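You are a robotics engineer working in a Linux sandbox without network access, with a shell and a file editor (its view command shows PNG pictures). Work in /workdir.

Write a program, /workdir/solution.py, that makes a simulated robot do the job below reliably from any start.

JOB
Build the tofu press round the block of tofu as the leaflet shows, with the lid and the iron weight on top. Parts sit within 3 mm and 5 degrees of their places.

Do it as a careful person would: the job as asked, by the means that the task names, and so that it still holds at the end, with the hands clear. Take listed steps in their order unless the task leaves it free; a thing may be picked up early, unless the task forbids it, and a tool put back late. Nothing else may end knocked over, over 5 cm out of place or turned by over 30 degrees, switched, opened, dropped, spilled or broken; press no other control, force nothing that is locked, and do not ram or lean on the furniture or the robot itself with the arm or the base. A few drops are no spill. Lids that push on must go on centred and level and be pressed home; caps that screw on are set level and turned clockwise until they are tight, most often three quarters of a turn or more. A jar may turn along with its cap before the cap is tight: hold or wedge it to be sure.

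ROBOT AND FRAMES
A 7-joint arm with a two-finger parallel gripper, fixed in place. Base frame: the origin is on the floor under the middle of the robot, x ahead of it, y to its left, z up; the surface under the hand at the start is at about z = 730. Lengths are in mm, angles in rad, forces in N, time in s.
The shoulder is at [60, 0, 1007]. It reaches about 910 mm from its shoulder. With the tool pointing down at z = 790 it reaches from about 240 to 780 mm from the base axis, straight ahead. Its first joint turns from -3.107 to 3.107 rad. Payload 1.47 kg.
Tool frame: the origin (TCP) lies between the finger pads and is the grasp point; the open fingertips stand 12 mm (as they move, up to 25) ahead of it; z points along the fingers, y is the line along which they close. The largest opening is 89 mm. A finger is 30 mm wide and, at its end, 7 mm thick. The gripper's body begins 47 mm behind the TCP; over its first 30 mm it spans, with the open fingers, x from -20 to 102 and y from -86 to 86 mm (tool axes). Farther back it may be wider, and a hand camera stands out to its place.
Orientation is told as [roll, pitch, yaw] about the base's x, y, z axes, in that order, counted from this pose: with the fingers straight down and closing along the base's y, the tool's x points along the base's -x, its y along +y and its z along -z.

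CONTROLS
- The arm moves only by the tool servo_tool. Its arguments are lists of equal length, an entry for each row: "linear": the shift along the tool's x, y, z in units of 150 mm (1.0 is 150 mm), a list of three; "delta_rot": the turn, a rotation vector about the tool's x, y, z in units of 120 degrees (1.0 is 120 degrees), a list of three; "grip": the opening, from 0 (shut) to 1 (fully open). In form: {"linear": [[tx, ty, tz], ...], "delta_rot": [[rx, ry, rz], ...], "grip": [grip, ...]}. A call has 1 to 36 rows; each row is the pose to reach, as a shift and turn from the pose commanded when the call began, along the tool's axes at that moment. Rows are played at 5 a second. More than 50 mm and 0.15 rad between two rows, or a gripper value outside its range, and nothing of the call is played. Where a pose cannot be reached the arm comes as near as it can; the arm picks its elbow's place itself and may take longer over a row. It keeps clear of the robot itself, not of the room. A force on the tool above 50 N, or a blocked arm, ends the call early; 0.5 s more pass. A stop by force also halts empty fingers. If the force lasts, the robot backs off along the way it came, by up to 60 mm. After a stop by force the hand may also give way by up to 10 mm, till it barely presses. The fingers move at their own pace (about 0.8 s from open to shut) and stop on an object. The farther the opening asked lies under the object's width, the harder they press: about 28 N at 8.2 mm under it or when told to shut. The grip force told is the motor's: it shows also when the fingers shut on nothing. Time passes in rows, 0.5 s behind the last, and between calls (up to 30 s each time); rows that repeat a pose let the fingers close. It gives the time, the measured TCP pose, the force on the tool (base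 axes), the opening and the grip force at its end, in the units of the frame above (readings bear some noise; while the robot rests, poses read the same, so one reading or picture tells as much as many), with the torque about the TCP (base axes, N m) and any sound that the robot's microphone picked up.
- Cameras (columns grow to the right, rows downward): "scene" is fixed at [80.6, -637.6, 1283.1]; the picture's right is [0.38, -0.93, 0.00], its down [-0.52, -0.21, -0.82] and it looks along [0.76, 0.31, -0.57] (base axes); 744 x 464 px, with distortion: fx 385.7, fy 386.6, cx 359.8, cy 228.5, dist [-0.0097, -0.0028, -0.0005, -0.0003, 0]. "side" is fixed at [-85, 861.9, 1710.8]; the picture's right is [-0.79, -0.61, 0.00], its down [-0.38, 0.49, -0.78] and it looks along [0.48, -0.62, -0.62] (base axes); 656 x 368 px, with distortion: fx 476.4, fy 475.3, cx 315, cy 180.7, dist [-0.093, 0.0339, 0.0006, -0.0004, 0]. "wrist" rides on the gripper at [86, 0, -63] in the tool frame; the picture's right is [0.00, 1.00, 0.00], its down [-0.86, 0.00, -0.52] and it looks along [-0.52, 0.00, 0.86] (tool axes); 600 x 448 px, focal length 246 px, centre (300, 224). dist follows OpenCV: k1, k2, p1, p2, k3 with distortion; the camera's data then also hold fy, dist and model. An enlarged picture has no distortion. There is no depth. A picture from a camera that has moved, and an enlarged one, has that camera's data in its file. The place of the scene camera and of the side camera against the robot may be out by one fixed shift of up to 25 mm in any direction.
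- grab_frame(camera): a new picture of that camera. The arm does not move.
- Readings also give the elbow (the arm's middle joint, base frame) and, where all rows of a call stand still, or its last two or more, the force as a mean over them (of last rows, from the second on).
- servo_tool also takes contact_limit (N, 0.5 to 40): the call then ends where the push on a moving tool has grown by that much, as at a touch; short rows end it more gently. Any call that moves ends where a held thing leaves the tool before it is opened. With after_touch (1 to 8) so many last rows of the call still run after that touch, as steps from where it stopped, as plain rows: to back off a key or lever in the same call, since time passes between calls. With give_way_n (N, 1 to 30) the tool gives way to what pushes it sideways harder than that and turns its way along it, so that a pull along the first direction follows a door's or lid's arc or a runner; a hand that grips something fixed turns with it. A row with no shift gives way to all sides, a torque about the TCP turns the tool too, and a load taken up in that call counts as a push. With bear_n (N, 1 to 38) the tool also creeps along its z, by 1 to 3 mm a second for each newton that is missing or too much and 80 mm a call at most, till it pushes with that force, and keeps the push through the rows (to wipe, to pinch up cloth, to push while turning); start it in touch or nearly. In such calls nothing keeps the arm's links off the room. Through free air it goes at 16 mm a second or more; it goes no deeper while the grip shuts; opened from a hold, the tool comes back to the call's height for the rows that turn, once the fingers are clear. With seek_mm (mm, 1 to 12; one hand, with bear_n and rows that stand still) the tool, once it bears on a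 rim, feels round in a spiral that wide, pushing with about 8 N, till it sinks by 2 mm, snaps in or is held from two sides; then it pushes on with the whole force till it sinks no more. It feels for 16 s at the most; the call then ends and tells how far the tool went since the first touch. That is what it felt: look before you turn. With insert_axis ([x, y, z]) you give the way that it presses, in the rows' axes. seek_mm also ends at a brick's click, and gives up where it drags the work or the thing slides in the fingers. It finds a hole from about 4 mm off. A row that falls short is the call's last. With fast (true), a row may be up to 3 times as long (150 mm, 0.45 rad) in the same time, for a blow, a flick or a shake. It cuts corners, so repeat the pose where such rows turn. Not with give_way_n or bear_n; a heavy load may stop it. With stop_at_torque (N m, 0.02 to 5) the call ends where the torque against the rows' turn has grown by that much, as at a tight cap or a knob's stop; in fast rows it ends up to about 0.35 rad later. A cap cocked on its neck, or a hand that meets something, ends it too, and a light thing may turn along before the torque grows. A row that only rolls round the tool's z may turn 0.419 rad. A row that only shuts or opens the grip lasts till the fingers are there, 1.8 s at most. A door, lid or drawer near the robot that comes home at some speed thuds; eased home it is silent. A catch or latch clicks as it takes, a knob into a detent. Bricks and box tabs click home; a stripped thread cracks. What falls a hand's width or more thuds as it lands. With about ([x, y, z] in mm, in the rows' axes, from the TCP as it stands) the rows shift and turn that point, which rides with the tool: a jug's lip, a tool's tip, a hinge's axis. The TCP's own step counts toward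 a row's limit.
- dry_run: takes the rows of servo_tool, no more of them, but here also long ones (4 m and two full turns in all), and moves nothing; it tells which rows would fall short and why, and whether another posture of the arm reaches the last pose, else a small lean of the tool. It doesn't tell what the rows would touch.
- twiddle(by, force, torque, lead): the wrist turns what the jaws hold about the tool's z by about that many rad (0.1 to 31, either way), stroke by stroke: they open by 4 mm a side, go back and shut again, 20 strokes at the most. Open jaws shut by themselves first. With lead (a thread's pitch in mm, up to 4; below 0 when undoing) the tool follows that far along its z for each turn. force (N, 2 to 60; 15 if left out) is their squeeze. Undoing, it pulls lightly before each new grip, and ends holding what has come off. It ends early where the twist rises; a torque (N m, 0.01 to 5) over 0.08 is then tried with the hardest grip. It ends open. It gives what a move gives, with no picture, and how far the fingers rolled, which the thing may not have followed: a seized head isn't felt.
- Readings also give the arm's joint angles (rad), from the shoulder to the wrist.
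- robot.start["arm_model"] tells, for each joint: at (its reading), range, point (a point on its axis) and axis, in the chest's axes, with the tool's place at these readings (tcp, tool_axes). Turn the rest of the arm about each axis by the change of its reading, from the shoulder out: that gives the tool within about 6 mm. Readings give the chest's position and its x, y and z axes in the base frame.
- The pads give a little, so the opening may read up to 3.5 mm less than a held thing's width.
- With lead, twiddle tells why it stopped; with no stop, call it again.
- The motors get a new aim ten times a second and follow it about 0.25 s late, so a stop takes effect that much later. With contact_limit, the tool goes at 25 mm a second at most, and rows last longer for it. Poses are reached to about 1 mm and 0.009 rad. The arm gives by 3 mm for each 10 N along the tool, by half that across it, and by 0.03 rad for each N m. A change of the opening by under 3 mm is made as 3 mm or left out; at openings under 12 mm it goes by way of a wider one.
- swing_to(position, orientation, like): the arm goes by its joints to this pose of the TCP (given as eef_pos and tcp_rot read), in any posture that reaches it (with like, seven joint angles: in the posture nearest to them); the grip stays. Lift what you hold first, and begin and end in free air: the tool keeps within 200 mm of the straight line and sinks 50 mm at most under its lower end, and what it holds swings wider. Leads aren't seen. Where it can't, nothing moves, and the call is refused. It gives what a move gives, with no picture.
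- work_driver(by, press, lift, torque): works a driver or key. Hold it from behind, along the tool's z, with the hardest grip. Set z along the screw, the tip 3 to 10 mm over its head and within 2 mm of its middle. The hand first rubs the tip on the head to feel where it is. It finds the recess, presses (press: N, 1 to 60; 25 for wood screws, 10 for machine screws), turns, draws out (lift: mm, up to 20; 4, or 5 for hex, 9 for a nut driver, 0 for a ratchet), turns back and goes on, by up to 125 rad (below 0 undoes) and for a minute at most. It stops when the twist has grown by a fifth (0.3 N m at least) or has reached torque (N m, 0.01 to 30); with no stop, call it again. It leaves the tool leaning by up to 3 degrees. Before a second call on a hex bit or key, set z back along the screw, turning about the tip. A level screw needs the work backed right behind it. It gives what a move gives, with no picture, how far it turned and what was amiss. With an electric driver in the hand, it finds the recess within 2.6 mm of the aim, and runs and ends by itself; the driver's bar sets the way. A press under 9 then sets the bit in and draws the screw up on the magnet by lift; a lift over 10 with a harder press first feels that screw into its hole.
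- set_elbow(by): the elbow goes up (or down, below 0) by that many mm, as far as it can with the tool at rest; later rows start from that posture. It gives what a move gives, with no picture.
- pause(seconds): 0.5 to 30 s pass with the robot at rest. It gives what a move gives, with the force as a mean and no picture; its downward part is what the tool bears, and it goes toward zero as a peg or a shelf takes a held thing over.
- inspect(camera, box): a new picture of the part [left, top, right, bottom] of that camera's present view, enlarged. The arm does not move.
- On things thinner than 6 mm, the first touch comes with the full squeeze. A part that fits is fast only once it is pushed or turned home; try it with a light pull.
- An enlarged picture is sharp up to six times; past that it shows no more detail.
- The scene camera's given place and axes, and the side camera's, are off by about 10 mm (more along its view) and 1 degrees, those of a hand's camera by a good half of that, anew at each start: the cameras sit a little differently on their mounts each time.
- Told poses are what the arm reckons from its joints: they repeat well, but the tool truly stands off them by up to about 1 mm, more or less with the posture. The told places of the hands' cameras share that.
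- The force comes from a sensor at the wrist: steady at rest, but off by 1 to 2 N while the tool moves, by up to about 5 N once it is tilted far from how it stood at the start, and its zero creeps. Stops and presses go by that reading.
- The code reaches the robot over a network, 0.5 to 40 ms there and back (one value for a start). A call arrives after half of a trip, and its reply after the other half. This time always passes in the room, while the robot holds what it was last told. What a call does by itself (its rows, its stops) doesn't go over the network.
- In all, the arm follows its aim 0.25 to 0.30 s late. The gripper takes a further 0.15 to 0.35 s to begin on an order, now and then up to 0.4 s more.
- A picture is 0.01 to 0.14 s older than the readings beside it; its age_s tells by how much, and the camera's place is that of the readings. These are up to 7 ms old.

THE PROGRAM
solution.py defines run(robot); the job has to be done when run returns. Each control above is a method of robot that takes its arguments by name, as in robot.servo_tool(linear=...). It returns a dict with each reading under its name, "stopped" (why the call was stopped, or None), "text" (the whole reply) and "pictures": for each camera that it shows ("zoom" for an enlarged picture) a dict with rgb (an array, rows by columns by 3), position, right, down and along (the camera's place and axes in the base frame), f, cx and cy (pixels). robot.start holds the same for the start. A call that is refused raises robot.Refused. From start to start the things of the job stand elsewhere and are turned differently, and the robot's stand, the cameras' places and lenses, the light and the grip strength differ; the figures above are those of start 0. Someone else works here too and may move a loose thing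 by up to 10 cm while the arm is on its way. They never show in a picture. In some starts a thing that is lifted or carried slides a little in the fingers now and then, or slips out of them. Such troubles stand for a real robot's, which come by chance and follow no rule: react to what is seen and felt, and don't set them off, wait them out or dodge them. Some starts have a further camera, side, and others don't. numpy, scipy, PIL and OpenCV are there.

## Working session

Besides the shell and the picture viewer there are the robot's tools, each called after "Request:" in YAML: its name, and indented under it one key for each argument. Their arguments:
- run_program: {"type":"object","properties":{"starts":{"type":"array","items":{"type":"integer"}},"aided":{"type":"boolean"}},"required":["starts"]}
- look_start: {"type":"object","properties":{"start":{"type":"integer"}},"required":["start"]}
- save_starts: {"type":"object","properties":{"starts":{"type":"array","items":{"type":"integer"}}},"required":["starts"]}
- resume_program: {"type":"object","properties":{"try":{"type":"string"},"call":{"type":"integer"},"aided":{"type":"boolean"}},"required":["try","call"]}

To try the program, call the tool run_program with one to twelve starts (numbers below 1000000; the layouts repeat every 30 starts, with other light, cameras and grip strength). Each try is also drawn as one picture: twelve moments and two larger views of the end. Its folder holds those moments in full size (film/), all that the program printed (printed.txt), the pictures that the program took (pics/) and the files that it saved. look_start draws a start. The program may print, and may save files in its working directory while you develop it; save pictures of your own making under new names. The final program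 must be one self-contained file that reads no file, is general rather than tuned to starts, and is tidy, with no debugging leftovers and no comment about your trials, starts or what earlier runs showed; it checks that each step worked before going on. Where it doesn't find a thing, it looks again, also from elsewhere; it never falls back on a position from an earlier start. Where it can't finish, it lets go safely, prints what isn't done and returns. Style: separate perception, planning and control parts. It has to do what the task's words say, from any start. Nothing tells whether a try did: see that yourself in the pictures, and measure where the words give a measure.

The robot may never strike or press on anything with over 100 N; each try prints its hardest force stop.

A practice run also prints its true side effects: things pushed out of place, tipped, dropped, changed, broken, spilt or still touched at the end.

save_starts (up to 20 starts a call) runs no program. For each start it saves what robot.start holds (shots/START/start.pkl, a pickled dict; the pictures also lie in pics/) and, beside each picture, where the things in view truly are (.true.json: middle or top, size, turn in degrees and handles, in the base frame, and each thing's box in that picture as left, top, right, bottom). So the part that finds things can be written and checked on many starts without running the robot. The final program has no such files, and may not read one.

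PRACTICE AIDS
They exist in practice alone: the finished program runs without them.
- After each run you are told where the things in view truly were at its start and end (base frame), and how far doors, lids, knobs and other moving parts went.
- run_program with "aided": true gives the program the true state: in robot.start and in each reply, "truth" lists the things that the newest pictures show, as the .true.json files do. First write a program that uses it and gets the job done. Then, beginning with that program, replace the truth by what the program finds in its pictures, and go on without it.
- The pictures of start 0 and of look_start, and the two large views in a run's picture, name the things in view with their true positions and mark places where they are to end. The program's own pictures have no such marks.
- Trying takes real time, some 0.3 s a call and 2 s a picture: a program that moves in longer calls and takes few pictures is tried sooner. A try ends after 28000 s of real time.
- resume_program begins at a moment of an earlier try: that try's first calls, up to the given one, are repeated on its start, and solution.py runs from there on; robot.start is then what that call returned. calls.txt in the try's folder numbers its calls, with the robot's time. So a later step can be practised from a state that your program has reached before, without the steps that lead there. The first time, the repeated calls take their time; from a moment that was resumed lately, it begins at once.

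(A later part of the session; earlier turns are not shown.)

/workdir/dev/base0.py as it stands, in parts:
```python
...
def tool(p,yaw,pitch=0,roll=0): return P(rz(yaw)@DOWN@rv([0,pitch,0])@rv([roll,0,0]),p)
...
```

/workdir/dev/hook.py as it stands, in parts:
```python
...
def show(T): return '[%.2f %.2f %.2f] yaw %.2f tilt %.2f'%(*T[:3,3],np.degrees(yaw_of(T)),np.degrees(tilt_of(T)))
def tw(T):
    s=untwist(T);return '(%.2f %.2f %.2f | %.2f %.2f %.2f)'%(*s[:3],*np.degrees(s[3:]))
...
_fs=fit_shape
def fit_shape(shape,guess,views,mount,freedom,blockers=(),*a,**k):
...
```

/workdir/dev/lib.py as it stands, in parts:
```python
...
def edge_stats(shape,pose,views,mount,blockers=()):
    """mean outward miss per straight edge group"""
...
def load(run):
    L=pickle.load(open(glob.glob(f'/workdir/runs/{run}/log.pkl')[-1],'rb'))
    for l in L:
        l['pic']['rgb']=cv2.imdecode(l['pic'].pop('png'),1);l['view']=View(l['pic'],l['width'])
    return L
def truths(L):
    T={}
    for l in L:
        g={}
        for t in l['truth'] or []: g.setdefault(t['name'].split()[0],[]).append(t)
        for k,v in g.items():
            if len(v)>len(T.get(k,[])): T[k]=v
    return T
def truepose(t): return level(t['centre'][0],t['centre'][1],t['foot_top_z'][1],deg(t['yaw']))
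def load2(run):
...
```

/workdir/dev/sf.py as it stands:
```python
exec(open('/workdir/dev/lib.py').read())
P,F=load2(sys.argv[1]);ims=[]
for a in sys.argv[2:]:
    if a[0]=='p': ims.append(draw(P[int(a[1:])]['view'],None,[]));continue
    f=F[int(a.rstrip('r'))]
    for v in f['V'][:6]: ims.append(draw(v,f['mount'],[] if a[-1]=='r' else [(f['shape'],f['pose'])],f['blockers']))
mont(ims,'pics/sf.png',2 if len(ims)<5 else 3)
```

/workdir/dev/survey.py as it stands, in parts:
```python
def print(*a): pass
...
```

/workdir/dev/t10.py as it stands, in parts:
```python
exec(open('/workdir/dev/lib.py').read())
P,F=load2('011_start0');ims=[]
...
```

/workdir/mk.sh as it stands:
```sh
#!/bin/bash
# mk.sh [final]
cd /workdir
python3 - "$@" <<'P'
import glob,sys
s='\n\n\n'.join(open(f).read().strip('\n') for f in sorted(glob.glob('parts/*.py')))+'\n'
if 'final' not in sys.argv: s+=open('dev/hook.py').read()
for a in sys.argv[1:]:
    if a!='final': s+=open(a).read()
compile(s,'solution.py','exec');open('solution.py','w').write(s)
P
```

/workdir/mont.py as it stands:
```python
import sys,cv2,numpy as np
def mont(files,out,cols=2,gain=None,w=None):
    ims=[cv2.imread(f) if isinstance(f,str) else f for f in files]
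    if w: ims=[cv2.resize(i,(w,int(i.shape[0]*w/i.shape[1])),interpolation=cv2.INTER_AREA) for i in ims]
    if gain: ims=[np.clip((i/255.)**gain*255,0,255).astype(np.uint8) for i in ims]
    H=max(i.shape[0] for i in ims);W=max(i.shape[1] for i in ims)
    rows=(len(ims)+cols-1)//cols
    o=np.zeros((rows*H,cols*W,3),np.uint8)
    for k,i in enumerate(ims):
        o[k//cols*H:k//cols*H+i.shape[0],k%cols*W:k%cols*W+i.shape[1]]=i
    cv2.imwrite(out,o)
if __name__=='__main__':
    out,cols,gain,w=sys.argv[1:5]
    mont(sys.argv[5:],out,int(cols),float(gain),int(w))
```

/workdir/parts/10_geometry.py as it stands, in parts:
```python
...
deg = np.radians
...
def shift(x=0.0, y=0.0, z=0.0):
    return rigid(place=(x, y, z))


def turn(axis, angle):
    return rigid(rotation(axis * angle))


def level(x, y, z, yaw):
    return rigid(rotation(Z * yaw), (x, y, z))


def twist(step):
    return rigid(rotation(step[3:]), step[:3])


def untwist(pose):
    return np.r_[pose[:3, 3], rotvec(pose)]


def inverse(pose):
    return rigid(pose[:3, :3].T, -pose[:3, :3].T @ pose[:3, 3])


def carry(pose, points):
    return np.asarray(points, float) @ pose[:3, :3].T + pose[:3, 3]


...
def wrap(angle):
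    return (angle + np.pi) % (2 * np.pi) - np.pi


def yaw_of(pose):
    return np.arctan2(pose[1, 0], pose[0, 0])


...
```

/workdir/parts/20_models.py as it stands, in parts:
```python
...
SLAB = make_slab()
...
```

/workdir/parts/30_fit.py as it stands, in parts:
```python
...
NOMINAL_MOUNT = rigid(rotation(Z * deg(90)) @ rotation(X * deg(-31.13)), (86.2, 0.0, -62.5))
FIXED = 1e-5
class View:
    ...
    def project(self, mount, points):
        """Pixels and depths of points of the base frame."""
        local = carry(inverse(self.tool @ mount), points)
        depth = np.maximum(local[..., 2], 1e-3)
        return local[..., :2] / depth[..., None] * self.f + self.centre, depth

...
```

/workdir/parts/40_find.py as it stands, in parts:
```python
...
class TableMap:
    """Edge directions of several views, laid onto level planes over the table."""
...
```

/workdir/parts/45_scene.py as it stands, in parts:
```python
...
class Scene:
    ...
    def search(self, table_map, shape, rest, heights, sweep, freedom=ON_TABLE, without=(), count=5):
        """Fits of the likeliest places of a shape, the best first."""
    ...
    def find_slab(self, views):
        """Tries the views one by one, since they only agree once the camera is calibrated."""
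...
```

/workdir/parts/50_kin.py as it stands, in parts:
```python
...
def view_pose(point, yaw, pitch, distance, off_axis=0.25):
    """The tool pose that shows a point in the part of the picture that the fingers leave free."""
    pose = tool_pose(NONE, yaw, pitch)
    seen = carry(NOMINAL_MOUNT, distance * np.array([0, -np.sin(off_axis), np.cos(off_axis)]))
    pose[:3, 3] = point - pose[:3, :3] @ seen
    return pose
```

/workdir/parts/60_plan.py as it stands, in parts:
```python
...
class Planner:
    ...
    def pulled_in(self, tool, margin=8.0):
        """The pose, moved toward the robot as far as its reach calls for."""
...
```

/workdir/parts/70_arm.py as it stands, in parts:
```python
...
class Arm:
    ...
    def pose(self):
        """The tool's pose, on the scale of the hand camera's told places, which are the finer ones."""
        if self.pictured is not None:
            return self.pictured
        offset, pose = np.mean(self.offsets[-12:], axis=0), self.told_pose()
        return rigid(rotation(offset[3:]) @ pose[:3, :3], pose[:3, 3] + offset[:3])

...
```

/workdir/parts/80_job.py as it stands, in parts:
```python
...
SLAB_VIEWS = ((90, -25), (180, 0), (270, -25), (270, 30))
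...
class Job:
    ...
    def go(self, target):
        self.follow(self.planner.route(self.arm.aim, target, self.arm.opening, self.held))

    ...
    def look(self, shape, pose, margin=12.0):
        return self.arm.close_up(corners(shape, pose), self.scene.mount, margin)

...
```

View /workdir/runs/015_start2/film.png

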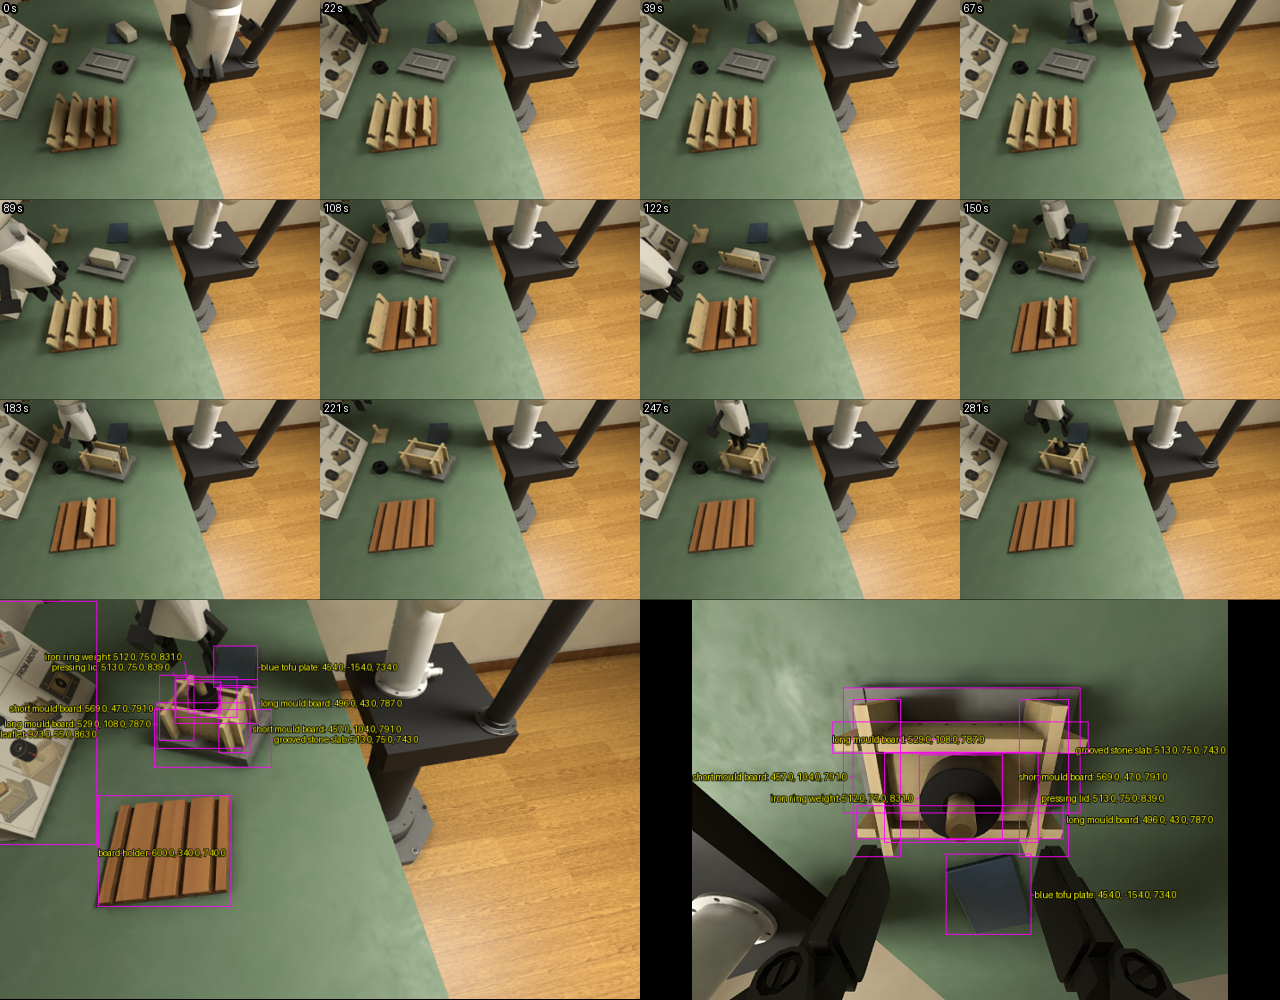

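```bash
cd /workdir && ./lg 015_start0 '> find_all'; ./lg 015_start1; ./lg 015_start2 '> take short' | grep -v ' r[0-9]*  t'; grep -n 'TRUTH board\|^!\|real' runs/015_start[24]/log.txt
```

```text
> find_all
  fit16 search rack sc 0.51 n 1698 [635.73 305.96 745.75] yaw -121.55 tilt 0.00 d (0.93 1.43 -1.96 | 0.00 -0.00 0.10) 
  fit19 search tofu sc 0.43 n 278 [389.13 33.50 774.83] yaw 162.61 tilt 1.18 d (0.31 1.70 -4.88 | -0.58 -1.02 2.61) 
  fit22 search tofu sc 0.57 n 109 [658.40 29.35 756.42] yaw 65.70 tilt 1.19 d (-3.68 -5.46 -23.29 | 0.32 -1.14 0.70) 
  fit31 search lid sc 0.40 n 73 [647.46 -43.94 739.55] yaw 155.03 tilt 0.00 d (3.76 -2.24 -0.17 | 0.00 0.00 -1.29) 
! Trouble in find_all the lid was not found
real 47.95682239532471
> take tofu grasp (0.00 0.00 -12.42 | 0.00 0.00 0.00)
   #24 r22  t60.9 pos [428.3 -80.3 892.5] F [ 0.  -0.1  0.2] w 88.7 gf 0.1   err (0.27 0.16 -0.39 | -0.15 -0.12 0.20)
  fit43 track tofu sc 0.96 n 84 [437.31 -80.12 784.63] yaw 147.35 tilt 8.03 d (0.96 -0.65 -0.13 | -2.59 1.67 -0.43) true [441.0, -81.0, 762.0] 147.0 top 795.0
   #26 r5  t62.5 pos [432.5 -80.6 821.8] F [ 0.1 -0.2  0.5] w 88.7 gf 0.0   err (0.05 -0.26 0.19 | -0.06 0.10 -0.23)
  fit44 track tofu sc 0.96 n 92 [437.50 -80.14 784.62] yaw 147.34 tilt 7.88 d (-0.17 -0.08 -0.04 | 0.20 -0.05 -0.02) true [441.0, -81.0, 762.0] 147.0 top 795.0
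   #28 r12 cl6 t65.6 pos [439.4 -81.1 772.5] F [0.  0.1 0. ] w 88.7 gf 0.1   err (0.33 0.62 -0.10 | 0.13 0.27 -0.19)
   #29 r2  t68.0 pos [439.2 -80.8 772.3] F [-0.5  0.3  1.5] w 52.0 gf 5.3 stopped in row 2: the held thing left the tool  err (-0.10 0.33 0.10 | 0.09 0.09 -0.14)
   #30 r2  t68.9 pos [439.2 -80.8 772.4] F [-0.3 -0.2  0.9] w 51.3 gf 2.9   err (0.01 -0.01 -0.10 | 0.00 0.00 0.00)
   #31 r2  t71.0 pos [438.6 -80.6 771.7] F [ 0.4 -0.6  0.3] w 48.3 gf 7.4 stopped in row 2: the held thing left the tool  err (-0.68 0.20 0.51 | -0.00 -0.11 0.01)
   #32 r2  t72.1 pos [438.4 -80.7 772.1] F [-0.2 -0.1  0.5] w 47.9 gf 6.6 stopped in row 2: the held thing left the tool  err (-0.07 0.16 -0.42 | -0.11 -0.00 -0.00)
   #33 r10  t73.5 pos [438.1 -80.8 829.2] F [-0.1 -0.1 -0.1] w 47.6 gf 0.0 stopped in row 5: the held thing left the tool  err (-7.22 5.11 61.34 | -0.01 0.12 0.05)
! Trouble in take a move was stopped: stopped in row 5: the held thing left the tool
real 72.49246311187744
> take short board grasp (0.00 0.00 7.82 | 0.00 0.00 0.00)
  fit117 track short board sc 0.98 n 76 [513.69 344.72 805.97] yaw -94.14 tilt 1.62 d (0.75 -1.14 -0.01 | 1.62 -0.07 -0.29) true [513.0, 345.0, 773.0] -94.0 top 808.0
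  fit118 track short board sc 0.98 n 81 [513.78 344.44 806.10] yaw -94.12 tilt 4.02 d (0.27 0.12 0.13 | 2.40 -0.06 0.02) true [513.0, 345.0, 773.0] -94.0 top 808.0
   #89 r12 cl6 t162.8 pos [513.6 344.  814.4] F [-0.1  0.3 -0.1] w 30.0 gf 0.2   err (-0.50 0.65 -0.59 | -0.05 -0.08 0.03)
   TRUTH short mould board [515.0, 345.0, 885.0] -94.0 tilt 4
  fit119 track_held short board sc 0.86 n 43 [513.87 344.60 918.05] yaw -94.33 tilt 4.02 d (-0.40 0.58 0.21 | -0.00 0.18 -0.22) true [515.0, 345.0, 885.0] -94.0 top 920.0
> put short board grasp (0.00 0.00 7.82 | 0.00 0.00 0.00)
   #94 r9 cl4.0 t172.4 pos [567.4  45.4 912. ] F [ 0.1  0.4 -0.3] w 8.8 gf 28.0   err (-0.14 -0.14 0.61 | -0.04 -0.02 0.12)
   TRUTH short mould board [568.0, 47.0, 871.0] -117.0 tilt 0
  fit120 track_held short board sc 0.92 n 44 [568.39 45.42 904.20] yaw -117.83 tilt 0.13 d (0.09 -0.03 0.03 | -0.00 0.15 -0.07) true [568.0, 47.0, 871.0] -117.0 top 906.0
  fit121 track_press press sc 0.77 n 288 [513.83 74.60 754.98] yaw 152.52 tilt 0.21 d (-0.47 -0.31 0.20 | -0.21 -0.00 0.16) true [513.0, 75.0, 743.0] -27.0 top 756.0
   #97 r12 cl4.0 t175.5 pos [568.3  45.7 873.8] F [-0.1  0.4 -0.1] w 8.8 gf 27.7   err (0.07 -0.00 -0.08 | -0.04 0.14 0.42)
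   TRUTH short mould board [569.0, 47.0, 833.0] -117.0 tilt 0
  fit122 track_held short board sc 0.95 n 44 [569.27 45.99 865.99] yaw -117.93 tilt 0.15 d (-0.12 -0.12 -0.07 | -0.00 0.00 -0.02) true [569.0, 47.0, 833.0] -117.0 top 868.0
  fit123 track_press press sc 0.76 n 275 [514.26 75.29 755.36] yaw 152.42 tilt 0.55 d (-0.07 -0.81 0.38 | -0.55 -0.04 -0.09) true [513.0, 75.0, 743.0] -27.0 top 756.0
   #100 r36 cl10.0 t183.3 pos [568.9  45.8 832. ] F [-1.  -0.1  3.8] w 8.8 gf 27.3   err (-0.15 0.43 -1.54 | -0.03 0.11 0.31)
   TRUTH short mould board [570.0, 47.0, 791.0] -117.0 tilt 0
  fit124 track short board sc 0.98 n 71 [570.00 46.32 825.50] yaw -117.54 tilt 1.09 d (-0.13 0.32 0.14 | 0.00 1.09 0.03) true [570.0, 47.0, 791.0] -117.0 top 826.0
> take short board grasp (0.00 0.00 7.82 | 0.00 0.00 0.00)
  fit125 track short board sc 0.98 n 76 [569.62 341.81 807.10] yaw -94.65 tilt 3.06 d (-0.10 2.86 1.12 | 2.92 0.92 -0.82) true [569.0, 342.0, 773.0] -94.0 top 808.0
  fit126 track short board sc 0.98 n 84 [569.76 341.92 809.57] yaw -94.44 tilt 5.90 d (-0.16 0.26 2.45 | 2.39 1.66 0.09) true [569.0, 342.0, 773.0] -94.0 top 808.0
   #108 r12 cl6 t194.2 pos [568.8 341.7 817.3] F [0.  0.3 0. ] w 30.0 gf 0.0   err (0.05 0.01 -0.01 | 0.08 0.20 -0.10)
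   TRUTH short mould board [572.0, 342.0, 884.0] -94.0 tilt 5
  fit127 track_held short board sc 0.84 n 39 [569.92 341.07 917.67] yaw -94.82 tilt 5.47 d (0.82 0.24 -2.61 | -0.00 -2.39 -0.04) true [572.0, 342.0, 884.0] -94.0 top 920.0
> put short board grasp (0.00 0.00 7.82 | 0.00 0.00 0.00)
   #113 r9 cl4.0 t203.5 pos [458.3 104.8 915.6] F [-0.1  0.4 -0.1] w 8.8 gf 28.1   err (-0.18 -0.02 0.55 | -0.20 0.04 -0.04)
   TRUTH short mould board [458.0, 105.0, 872.0] -117.0 tilt 1
  fit136 track_held short board sc 0.93 n 38 [458.59 103.85 904.78] yaw -117.50 tilt 0.26 d (0.31 -0.09 -0.02 | -0.00 -0.21 0.05) true [458.0, 105.0, 872.0] -117.0 top 907.0
  fit137 track_press press sc 0.72 n 324 [512.88 73.82 754.69] yaw 152.52 tilt 0.37 d (0.55 1.94 -0.67 | 0.27 -0.25 0.10) true [513.0, 75.0, 743.0] -27.0 top 756.0
   #116 r12 cl4.0 t206.5 pos [457.  103.9 877.5] F [-0.1  0.3 -0.1] w 8.8 gf 27.4   err (0.39 -0.25 -0.67 | -0.33 -0.15 0.04)
   TRUTH short mould board [457.0, 104.0, 833.0] -117.0 tilt 0
  fit138 track_held short board sc 0.97 n 38 [457.33 102.88 866.25] yaw -117.54 tilt 0.33 d (0.18 -0.00 -0.13 | -0.00 0.08 -0.01) true [457.0, 104.0, 833.0] -117.0 top 868.0
  fit139 track_press press sc 0.73 n 292 [512.90 73.67 754.26] yaw 152.55 tilt 0.30 d (-0.09 0.12 -0.43 | 0.21 -0.21 0.02) true [513.0, 75.0, 743.0] -27.0 top 756.0
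   #119 r36 cl10.0 t214.4 pos [457.1 103.3 835.1] F [-0.2 -0.7  2.9] w 8.8 gf 27.9   err (0.08 0.28 -2.41 | -0.24 0.01 0.03)
   TRUTH short mould board [457.0, 104.0, 791.0] -117.0 tilt 0
  fit140 track short board sc 0.98 n 68 [457.23 103.08 824.59] yaw -117.61 tilt 0.58 d (-0.43 -0.46 0.33 | -0.28 0.50 -0.15) true [457.0, 104.0, 791.0] -117.0 top 826.0
> take lid grasp (0.10 0.38 51.86 | -3.27 4.26 74.95)
  fit141 track lid sc 0.79 n 102 [748.50 -180.76 740.80] yaw 84.70 tilt 0.33 d (1.55 0.63 0.34 | -0.33 0.01 -1.03) true [748.0, -180.0, 765.0] 85.0 top 800.0
  fit142 track lid sc 0.84 n 98 [748.37 -180.86 740.70] yaw 84.68 tilt 0.09 d (-0.11 0.13 -0.10 | 0.26 -0.07 -0.02) true [748.0, -180.0, 765.0] 85.0 top 800.0
   #127 r13 cl6 t226.3 pos [ 748.  -180.7  792.1] F [-0.1  0.2  0.2] w 50.0 gf 0.1   err (0.19 -0.06 0.41 | 0.03 0.02 0.33)
   TRUTH pressing lid [749.0, -181.0, 884.0] 85.0 tilt 0
  fit143 track_held lid sc 0.86 n 64 [748.39 -181.26 859.30] yaw 84.85 tilt 0.27 d (-0.13 -0.13 0.10 | -0.23 0.30 0.17) true [749.0, -181.0, 884.0] 85.0 top 919.0
> put lid grasp (0.10 0.38 51.86 | -3.27 4.26 74.95)
   #132 r9 cl4.0 t236.9 pos [512.4  74.  897.4] F [ 0.   0.1 -0.3] w 18.0 gf 27.4   err (-0.10 -0.35 0.21 | -0.22 -0.21 0.14)
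   TRUTH pressing lid [512.0, 74.0, 871.0] 153.0 tilt 0
  fit144 track_held lid sc 0.80 n 64 [512.71 73.73 846.01] yaw 152.30 tilt 0.60 d (-0.05 -0.19 -0.03 | 0.29 -0.37 -0.09) true [512.0, 74.0, 871.0] 153.0 top 906.0
  fit153 track_press press sc 0.67 n 303 [513.00 74.36 753.73] yaw 152.85 tilt 0.71 d (0.23 -0.66 -0.53 | 0.00 0.71 0.31) true [512.0, 74.0, 871.0] 153.0 top 906.0
   #135 r3 cl4.0 t238.3 pos [512.2  74.1 896.3] F [ 0.   0.1 -0.4] w 18.0 gf 27.7   err (-0.32 0.12 0.77 | -0.07 0.16 0.13)
  fit154 track_held lid sc 0.81 n 64 [512.78 73.99 844.65] yaw 152.73 tilt 0.02 d (0.17 0.28 -0.29 | 0.14 -0.11 0.01) true [512.0, 75.0, 869.0] 153.0 top 905.0
  fit163 track_press press sc 0.66 n 300 [513.03 74.10 753.58] yaw 152.81 tilt 0.62 d (-0.15 0.22 -0.15 | 0.00 0.62 -0.04) true [512.0, 75.0, 869.0] 153.0 top 905.0
   #138 r36 cl2.0 t245.8 pos [512.6  74.3 865.8] F [0.2 0.2 0.2] w 18.0 gf 27.9 TOUCH34  err (0.60 0.20 -3.25 | -0.07 0.04 0.13)
   TRUTH pressing lid [513.0, 75.0, 839.0] 153.0 tilt 0
  fit164 track lid sc 0.64 n 64 [511.02 71.25 813.57] yaw 152.75 tilt 0.45 d (0.49 3.45 -0.01 | 0.35 0.27 -0.07) true [513.0, 75.0, 839.0] 153.0 top 874.0
> take ring weight grasp (0.00 0.00 5.58 | 0.00 0.00 180.00)
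  fit165 track ring weight sc 0.82 n 65 [714.48 54.15 757.67] yaw -2.84 tilt 2.72 d (-2.50 1.28 -0.11 | 0.45 -2.68 1.09) true [716.0, 55.0, 745.0] -75.0 top 760.0
  fit166 track ring weight sc 0.77 n 65 [714.62 53.96 758.13] yaw -0.07 tilt 2.51 d (0.18 -0.18 0.45 | -0.06 0.20 2.76) true [716.0, 55.0, 745.0] -75.0 top 760.0
   #146 r12 cl6 t258.2 pos [714.4  54.5 763.8] F [0.  0.1 0. ] w 88.8 gf 0.1   err (0.18 -0.43 -0.14 | -0.10 -0.14 -0.11)
   TRUTH iron ring weight [716.0, 55.0, 867.0] -75.0 tilt 0
  fit167 track_held ring weight sc 0.81 n 43 [716.10 54.16 880.43] yaw -0.06 tilt 0.48 d (0.81 0.30 0.76 | 0.01 2.20 0.00) true [716.0, 55.0, 867.0] -75.0 top 882.0
  fit170 track_held ring weight sc 0.84 n 43 [716.22 54.28 880.20] yaw -0.07 tilt 0.31 d (-0.05 0.42 0.66 | -0.20 -4.08 -0.00) true [716.0, 55.0, 867.0] -75.0 top 882.0
> put ring weight grasp (0.00 0.00 5.58 | 0.00 0.00 180.00)
   #151 r9 cl4.0 t270.1 pos [511.5  72.1 914.9] F [ 0.   0.3 -4.5] w 54.0 gf 27.4   err (-0.74 0.27 0.67 | -0.20 -0.01 -0.03)
   TRUTH iron ring weight [512.0, 75.0, 897.0] -12.0 tilt 0
  fit176 track_held ring weight sc 0.90 n 43 [513.06 73.46 911.02] yaw 62.84 tilt 0.13 d (0.15 -0.03 0.15 | 0.11 -0.11 0.00) true [512.0, 75.0, 897.0] -12.0 top 913.0
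  fit177 track_press press sc 0.64 n 449 [513.08 74.19 753.11] yaw 152.75 tilt 0.27 d (0.00 -0.10 -0.47 | 0.08 0.26 -0.06) true [513.0, 75.0, 839.0] 153.0 top 874.0
   #154 r36 cl3.0 t278.0 pos [511.5  72.8 848.6] F [ 0.2  0.2 -2.9] w 54.0 gf 27.7 TOUCH36  err (-0.00 0.03 -3.89 | -0.14 -0.00 -0.02)
   TRUTH iron ring weight [512.0, 75.0, 831.0] -12.0 tilt 0
  fit178 track ring weight sc 0.86 n 53 [513.02 74.17 844.43] yaw 68.59 tilt 0.29 d (-0.05 0.05 1.32 | -0.02 -0.29 5.84) true [512.0, 75.0, 831.0] -12.0 top 846.0
real 292.17445850372314
runs/015_start2/log.txt:201:real 292.17445850372314
runs/015_start4/log.txt:203:real 277.6063003540039
```

```bash
cd /workdir && ./lg 015_start0 '> calibrate' 9; grep -h 'calibrate slab' runs/01[1-5]*/log.txt runs/007*/log.txt; python3 dev/sf.py 015_start0 12; cp pics/sf.png pics/a.png; python3 dev/sf.py 015_start2 142 154 163 164 176 177
```

```text
> calibrate
  fit0 search slab sc 0.57 n 309 [656.92 29.91 754.53] yaw 66.15 tilt 0.27 d (-0.32 0.50 -1.47 | -0.11 -0.25 0.70) true [660.0, 30.0, 743.0] 66.0 top 756.0
  fit6 search slab sc 0.59 n 306 [660.26 31.57 753.43] yaw 66.13 tilt 0.70 d (-0.74 -0.62 -2.57 | -0.68 -0.15 0.68) true [660.0, 30.0, 743.0] 66.0 top 756.0
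   #16 r15  t37.1 pos [660.  -57.7 949.3] F [0.  0.1 0.2] w 13.6 gf 0.1   err (0.22 0.14 0.11 | -0.21 -0.08 -0.12)
   #18 r17  t41.1 pos [657.7  31.7 969.3] F [0. 0. 0.] w 13.6 gf 0.1   err (-0.01 -0.43 -0.64 | -0.01 0.14 0.06)
   #20 r17  t45.1 pos [660.1 120.4 948.6] F [-0.3 -0.3 -0.7] w 13.6 gf 0.0   err (0.71 0.01 0.66 | -0.05 -0.05 -0.19)
   #22 r11  t48.0 pos [660.1 -78.5 939.3] F [-0.1  0.1  0.2] w 13.6 gf 0.2   err (0.19 -0.04 -0.62 | -0.04 0.18 -0.05)
  fit12 calibrate slab sc 0.85 n 1218 [659.69 31.26 753.71] yaw 65.31 tilt 0.00 d (-0.51 0.40 -2.29 | 0.00 -0.00 -0.83) 
> find_all
  fit12 calibrate slab sc 0.85 n 1218 [659.77 30.55 756.04] yaw 66.09 tilt 0.00 d (-0.98 0.49 0.04 | -0.00 0.00 -0.04) 
  fit12 calibrate slab sc 0.88 n 1217 [659.48 30.36 755.69] yaw 66.19 tilt 0.00 d (-0.93 0.46 -0.31 | -0.00 0.00 0.05) 
  fit12 calibrate slab sc 0.85 n 1218 [659.69 31.26 753.71] yaw 65.31 tilt 0.00 d (-0.51 0.40 -2.29 | 0.00 -0.00 -0.83) 
  fit12 calibrate slab sc 0.84 n 1243 [465.95 139.00 755.77] yaw 72.01 tilt 0.00 d (6.91 4.19 -0.23 | 0.00 -0.00 -0.22) 
  fit12 calibrate slab sc 0.82 n 1245 [513.44 74.78 755.61] yaw 152.45 tilt 0.00 d (-0.91 3.51 -0.39 | 0.00 0.00 -0.01) 
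  fit12 calibrate slab sc 0.90 n 1244 [580.10 89.70 755.28] yaw 90.17 tilt 0.00 d (6.83 -5.07 -0.72 | 0.00 -0.00 0.16) 
  fit12 calibrate slab sc 0.82 n 1217 [659.29 30.47 756.34] yaw 66.39 tilt 0.00 d (-1.25 0.53 0.34 | 0.00 -0.00 0.23) 
```

View /workdir/pics/a.png

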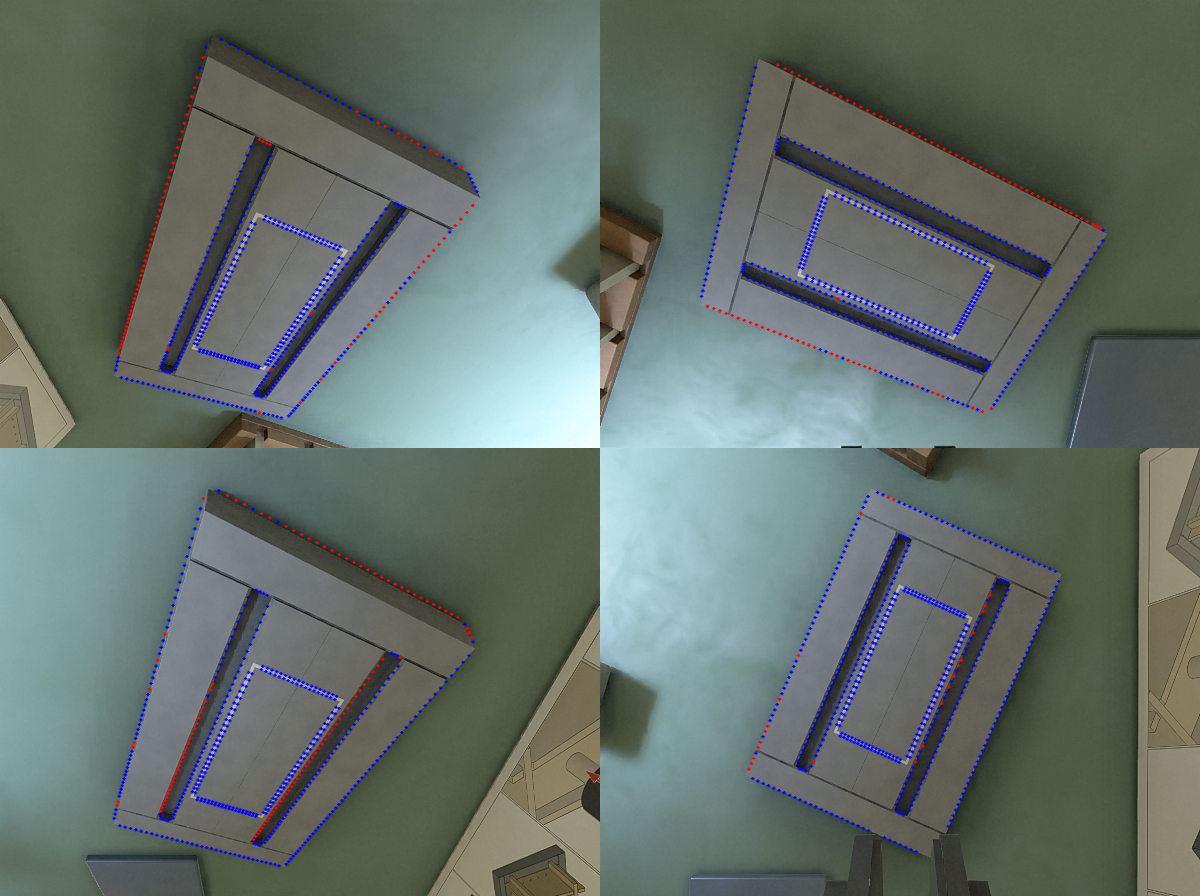

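View /workdir/pics/sf.png

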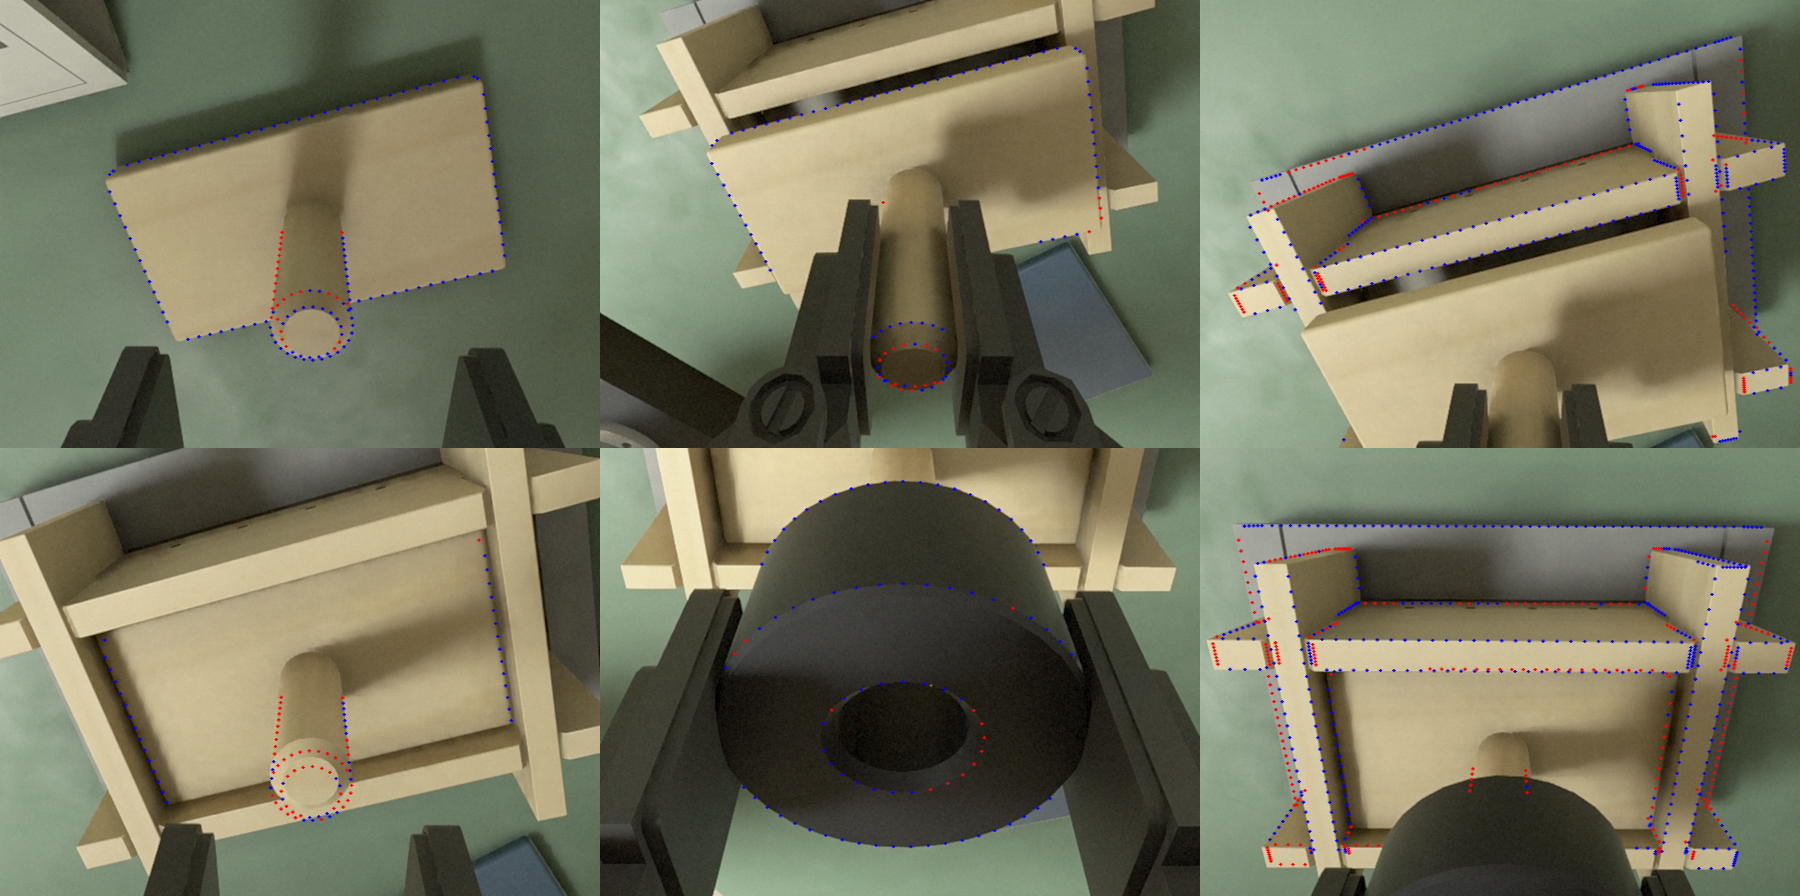

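```bash
cd /workdir && cat > dev/t11.py <<'E'
exec(open('/workdir/dev/lib.py').read())
from scipy.optimize import least_squares
sets=[]
for r in sorted(glob.glob('runs/00[45]_*'))+sorted(glob.glob('runs/007_*')+glob.glob('runs/01[145]_*')):
    r=r[5:]
    if r<'006':
        L=load(r);S=[l['view'] for l in L if l['tag']=='survey'];C=[l['view'] for l in L if l['tag']=='slab'][-4:];T=truths(L)
    else:
        L,F=load2(r);S=[l['view'] for l in L[:6]];C=[l['view'] for l in L[6:10]];T=truths(L)
    t=truepose(T['grooved'][0])
    sc=Scene();ok=sc.find_slab(S);g=level(*sc.slab[:2,3],756,yaw_of(sc.slab))
    singles=[]
    for v in C:
        area=[(c-45,c+45) for c in g[:2,3]]
        f=sc.search(TableMap([v],sc.mount,[(c-160,c+160) for c in g[:2,3]]),SLAB,shift(z=26),[0],np.pi,(12,12,12,.03,.03,.15),count=1)[0]
        f=fit_shape(SLAB,f.pose,[v],sc.mount,(12,12,12,.03,.03,.15),(),(4,2,1.5))
        p=f.pose if f.pose[:3,0]@g[:3,0]>0 else f.pose@turn(Z,np.pi)
        singles.append((v,p,f.score))
    pts=np.array([(x,y,0) for x in(-80,80) for y in(-40,40)])
    def res(x):
        M=NOMINAL_MOUNT@twist(x[:6]);P=g@level(*x[6:])
        return np.r_[np.concatenate([(v.project(M,carry(P,pts))[0]-v.project(NOMINAL_MOUNT,carry(p,pts))[0]).ravel()*290/v.f/.4 for v,p,_ in singles]),x/[6,6,6,.008,.008,.008,20,20,3,.1]]
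    o=least_squares(res,np.zeros(10),x_scale='jac');M=NOMINAL_MOUNT@twist(o.x[:6]);P=g@level(*o.x[6:])
    f=fit_shape(SLAB,P,C+S,M,(20,20,3,FIXED,FIXED,.1),(),(3,2,1.5,1.5),(5,5,5,.01,.01,.01))
    k=[1,1,1,57.3,57.3,57.3]
    d=lambda P:np.r_[(P-t)[:3,3],np.degrees(wrap(2*(yaw_of(P)-yaw_of(t))))/2].round(1)
    print(r,[round(s[2],2) for s in singles],'rms %.2f'%(o.fun[:-10].std()*.4),(o.x[:6]*k).round(1),d(P),'| %.2f'%f.score,(untwist(inverse(NOMINAL_MOUNT)@f.mount)*k).round(1),d(f.pose))
    if r in('015_start4','005_start7'): edge_stats(SLAB,f.pose,C,f.mount)
E
python3 dev/t11.py
```

```text
004_start17 [np.float64(0.91), np.float64(0.9), np.float64(0.9), np.float64(0.91)] rms 0.09 [ 1.9 -1.1  4.8  0.2  0.2  0. ] [-0.2  1.  -1.7 -0.3] | 0.77 [ 2.2 -1.4  4.8  0.1  0.1 -0.1] [-0.2  1.  -1.7 -0.2]
004_start8 [np.float64(0.91), np.float64(0.9), np.float64(0.89), np.float64(0.91)] rms 0.20 [-1.7 -2.3 11.7  0.7 -0.1  0.1] [ 0.1 -0.4 -0.3  0.1] | 0.72 [-1.  -2.7 11.1  0.6 -0.2 -0. ] [-0.  -0.5 -0.3  0.1]
005_start0 [np.float64(0.9), np.float64(0.91), np.float64(0.87), np.float64(0.93)] rms 0.18 [-0.2  2.1 -1.8  0.1 -0.2 -0.1] [-0.6  0.9 -0.8  0.1] | 0.69 [ 0.1  1.9 -2.   0.1 -0.3 -0.2] [-0.6  0.9 -1.   0.1]
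005_start1 [np.float64(0.87), np.float64(0.86), np.float64(0.86), np.float64(0.86)] rms 0.11 [-0.7 -1.2 -1.7  0.7 -0.3 -0.1] [-1.   1.  -0.2  0.1] | 0.67 [ 0.1 -0.8 -1.6  0.8 -0.6  0.3] [-1.   1.  -0.1 -0.3]
005_start10 [np.float64(0.88), np.float64(0.92), np.float64(0.9), np.float64(0.92)] rms 0.14 [ 0.6  2.7 -4.4  0.4 -0.2 -0. ] [-0.  -0.9 -0.7 -0.3] | 0.68 [ 1.   3.2 -4.1  0.5 -0.4  0.1] [-0.1 -0.8 -0.8 -0.5]
005_start12 [np.float64(0.89), np.float64(0.84), np.float64(0.9), np.float64(0.86)] rms 0.24 [ 1.5 -2.9  2.2  0.5  0.1  0.4] [-0.   0.4 -1.2 -0.4] | 0.70 [ 0.6 -3.4  2.   0.4  0.2  0.4] [-0.2  0.5 -1.4 -0.4]
005_start13 [np.float64(0.91), np.float64(0.93), np.float64(0.93), np.float64(0.94)] rms 0.12 [-3.7  1.1 -1.2  0.   0.1  0.3] [-0.7 -0.8 -0.4 -0.3] | 0.76 [-3.8  1.2 -1.2  0.1  0.   0.5] [-0.8 -0.9 -0.3 -0.6]
005_start18 [np.float64(0.85), np.float64(0.8), np.float64(0.87), np.float64(0.82)] rms 0.18 [ 3.1 -3.9  1.9 -0.5 -0.5 -0.5] [-0.8 -0.1 -0.5  0.5] | 0.63 [ 5.1 -5.   1.7 -0.7 -0.9 -0.5] [-0.9 -0.1 -0.6  0.3]
005_start3 [np.float64(0.91), np.float64(0.94), np.float64(0.92), np.float64(0.94)] rms 0.10 [ 2.4 -2.8 -4.1 -0.2  0.3  0.2] [-0.5  0.2 -0.7 -0.4] | 0.76 [ 1.8 -3.5 -4.3 -0.3  0.4  0.2] [-0.4  0.2 -0.7 -0.4]
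005_start4 [np.float64(0.92), np.float64(0.9), np.float64(0.92), np.float64(0.93)] rms 0.12 [ 1.3  1.9 -8.7  0.5  0.4  0.3] [ 0.2 -0.5 -0.5 -0. ] | 0.78 [ 1.2  1.9 -8.7  0.5  0.4  0.3] [ 0.2 -0.4 -0.5 -0. ]
005_start5 [np.float64(0.85), np.float64(0.91), np.float64(0.92), np.float64(0.9)] rms 0.22 [ 3.1  3.3  0.5 -0.   0.2  0.2] [ 0.7  0.  -0.8 -0.6] | 0.69 [ 2.   3.1 -0.1 -0.1  0.5  0.1] [ 0.8 -0.1 -0.6 -0.3]
005_start7 [np.float64(0.88), np.float64(0.9), np.float64(0.92), np.float64(0.91)] rms 0.20 [-5.2  4.5  0.8  0.   0.1  0.2] [-1.1  0.4 -0.1  0.4] | 0.72 [-5.   4.9  0.7  0.1  0.1  0.2] [-1.1  0.4 -0.   0.4]
    ('*', 25.0, 0.0) 200 0.19 +- 0.18
    ('*', 27.0, 0.0) 200 -0.05 +- 0.18
    ('*', 31.7, 1.2) 259 -0.31 +- 0.22
    ('*', 41.3, 1.2) 333 -0.09 +- 0.22
    ('*', 68.0, 2.0) 351 0.07 +- 0.33
    ('*', 68.0, 24.0) 20 -0.41 +- 0.07
    (103.0, '*', 2.0) 190 0.16 +- 0.26
    (103.0, '*', 24.0) 20 -0.72 +- 0.17
    (103.0, 68.0, '*') 19 -0.07 +- 0.32
    (52.0, '*', 0.0) 144 0.05 +- 0.21
    (54.0, '*', 0.0) 144 -0.09 +- 0.19
    (85.3, '*', 1.2) 62 -0.05 +- 0.41
007_start0 [np.float64(0.89), np.float64(0.91), np.float64(0.87), np.float64(0.91)] rms 0.41 [-0.4  1.6 -1.6  0.1 -0.3 -0.2] [-0.6  1.2 -1.   0.3] | 0.69 [-1.8  0.9 -2.9 -0.1 -0.   0.1] [-0.7  0.5  0.3  0.1]
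011_start0 [np.float64(0.89), np.float64(0.91), np.float64(0.86), np.float64(0.91)] rms 0.25 [-2.2  0.9 -2.6 -0.   0.1 -0.1] [-0.1  0.6 -0.   0.2] | 0.71 [-2.   0.3 -3.  -0.2 -0.   0.2] [-0.3  0.5 -0.  -0.1]
014_start0 [np.float64(0.89), np.float64(0.91), np.float64(0.86), np.float64(0.91)] rms 0.11 [-1.7  2.1 -2.   0.1  0.  -0.1] [-0.5  0.4 -0.4  0.2] | 0.70 [-1.2  2.  -2.4  0.  -0.1  0.1] [-0.6  0.4 -0.4 -0.1]
015_start0 [np.float64(0.89), np.float64(0.91), np.float64(0.86), np.float64(0.91)] rms 0.29 [ 0.3  0.1 -1.2 -0.  -0.4  0.1] [-0.4  1.1 -1.9 -0.1] | 0.70 [-1.2 -1.2 -1.1 -0.2 -0.1  0.1] [-0.3  1.2 -2.3  0.1]
015_start1 [np.float64(0.85), np.float64(0.86), np.float64(0.85), np.float64(0.84)] rms 0.11 [-0.8 -1.2 -1.9  0.7 -0.3 -0.1] [-1.1  0.9 -0.2  0.1] | 0.66 [-0.3 -0.8 -1.6  0.8 -0.5  0.3] [-1.   1.  -0.2 -0.3]
015_start2 [np.float64(0.86), np.float64(0.79), np.float64(0.89), np.float64(0.8)] rms 0.16 [-0.3  0.6 15.2  0.7  0.  -0.1] [ 0.5 -0.2 -0.5 -0.4] | 0.66 [-0.2  1.1 15.4  0.8  0.1 -0.3] [ 0.5 -0.2 -0.4 -0.1]
015_start4 [np.float64(0.92), np.float64(0.93), np.float64(0.92), np.float64(0.92)] rms 0.14 [ 0.9  1.6 -8.4  0.5  0.5  0.1] [ 0.1 -0.3 -0.8  0.2] | 0.77 [ 0.8  2.1 -8.5  0.6  0.4  0.4] [ 0.1 -0.3 -0.7 -0.1]
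    ('*', 25.0, 0.0) 200 0.20 +- 0.19
    ('*', 27.0, 0.0) 200 -0.05 +- 0.19
    ('*', 31.7, 1.2) 320 -0.32 +- 0.24
    ('*', 41.3, 1.2) 336 -0.08 +- 0.23
    ('*', 68.0, 2.0) 357 0.15 +- 0.20
    ('*', 68.0, 24.0) 51 -0.35 +- 0.03
    (103.0, '*', 2.0) 204 0.09 +- 0.21
    (103.0, '*', 24.0) 68 -0.10 +- 0.42
    (103.0, 68.0, '*') 28 -0.07 +- 0.31
    (52.0, '*', 0.0) 144 0.08 +- 0.11
    (54.0, '*', 0.0) 144 -0.09 +- 0.12
    (85.3, '*', 1.2) 64 0.08 +- 0.30
```

```bash
cd /workdir && cat > dev/x1.py <<'E'
def run(robot):
    r=robot.grab_frame(camera='wrist');robot.start=dict(robot.start,pictures=r['pictures'],arm_model=MODEL)
    job=Job(robot);sc=job.scene;arm=job.arm;arm.opening=14;sc.slab=level(659.5,30.5,756,deg(66.1));sc.mount=NOMINAL_MOUNT@twist(np.r_[-1,1.5,-2,0,0,0]);out=[]
    for rep in range(2):
      for yaw,pitch in SLAB_VIEWS:
        job.go(job.planner.pulled_in(view_pose(sc.slab[:3,3],deg(yaw),deg(pitch),290)))
        for k in range(2):
            v=job.look(SLAB,sc.slab,25);f=_fs(SLAB,sc.slab,[v],sc.mount,(9,9,9,.03,.03,.1))
            out.append('%d %d %s %s cam %s'%(yaw,pitch,show(f.pose),tw(inverse(sc.slab)@f.pose),v.tool[:3,3]))
            if k==0: robot.pause(seconds=2)
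        out.append(str(arm.reading['joint angles']))
    open('log.txt','w').write('\n'.join(out))
E
python3 - <<'E'
import pickle
s=pickle.load(open('/workdir/shots/0/start.pkl','rb'))
import json,numpy as np
open('/workdir/dev/model.py','w').write('MODEL='+json.dumps(s['arm_model'],default=lambda a:np.asarray(a).tolist())+'\n')
E
./mk.sh dev/model.py dev/x1.py
```

```text
(no output)
```

Request:
resume_program:
  try: "015_start0"
  call: 14

```text
start 0: the program crashed; ended at 27 s after 0 calls; force stops 0; side effects: none; picture: runs/016_start0/film.png
truly, at the start (base frame, mm): grooved stone slab middle [660.0, 30.0, 743.0], turned 66.0 degrees; firm tofu block middle [387.0, 31.0, 754.0], turned -17.0 degrees; long mould board middle [658.0, 294.0, 777.0], turned -121.0 degrees; short mould board middle [569.0, 347.0, 773.0], turned -121.0 degrees; long mould board middle [703.0, 268.0, 777.0], turned -121.0 degrees; short mould board middle [613.0, 320.0, 773.0], turned -121.0 degrees; pressing lid middle [682.0, -251.0, 765.0], turned -84.0 degrees; iron ring weight middle [601.0, -315.0, 745.0], turned 179.0 degrees; blue tofu plate middle [555.0, -190.0, 734.0], turned -90.0 degrees
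truly, at the end (base frame, mm): grooved stone slab middle [660.0, 30.0, 743.0], turned 66.0 degrees; firm tofu block middle [387.0, 31.0, 754.0], turned -17.0 degrees; long mould board middle [658.0, 294.0, 777.0], turned -121.0 degrees; short mould board middle [569.0, 347.0, 773.0], turned -121.0 degrees; long mould board middle [703.0, 268.0, 777.0], turned -121.0 degrees; short mould board middle [613.0, 320.0, 773.0], turned -121.0 degrees; pressing lid middle [682.0, -251.0, 765.0], turned -84.0 degrees; iron ring weight middle [601.0, -315.0, 745.0], turned 179.0 degrees; board holder middle [636.0, 307.0, 740.0], turned -121.0 degrees
Traceback (most recent call last):
  File "solution.py", line 1372, in <module>
    MODEL={"at": [-0.66567, -0.31433, 0.09093, 2.04064, 0.02827, 1.41441, 2.55743], "range": [[-3.05433, 3.05433], [-2.02458, 2.05949], [-3.05433, 3.05433], [-0.05236, 3.15905], [-3.05433, 3.05433], [-1.65806, 3.10669], [-3.05433, 3.05433]], "point": [[60.0, 0.0, 0.0], [60.0, 0.0, 0.0], [-11.3, 56.0, 278.6], [30.8, 29.0, 294.8], [324.4, -162.3, 317.9], [324.4, -162.3, 317.9], [387.8, -204.1, 220.9]], "axis": [[0.0, 0.0, 1.0], [0.6176, 0.7865, 0.0], [-0.2432, 0.191, 0.951], [0.5471, 0.8366, -0.0281], [0.8242, -0.5443, -0.156], [0.5511, 0.8345, -0.0001], [-0.0003, 0.0, -1.0]], "slides": [false, false, false, false, false, false, false], "tcp": [387.7, -204.1, 71.1], "tool_axes": [[-1.0, -0.0005, 0.0003], [-0.0005, 1.0, 0.0001], [-0.0003, 0.0, -1.0]]}
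                                                                                                                                                                                                                                                                                                                                                                                                                                                                                                                                                                                                                 ^^^^^
NameError: name 'false' is not defined. Did you mean: 'False'?
```

```bash
cd /workdir && cat runs/016_start0/log.txt
```

```text
cat: runs/016_start0/log.txt: No such file or directory
```

```bash
cd /workdir && sed -i 's/false/False/g' dev/model.py && ./mk.sh dev/model.py dev/x1.py
```

```text
(no output)
```

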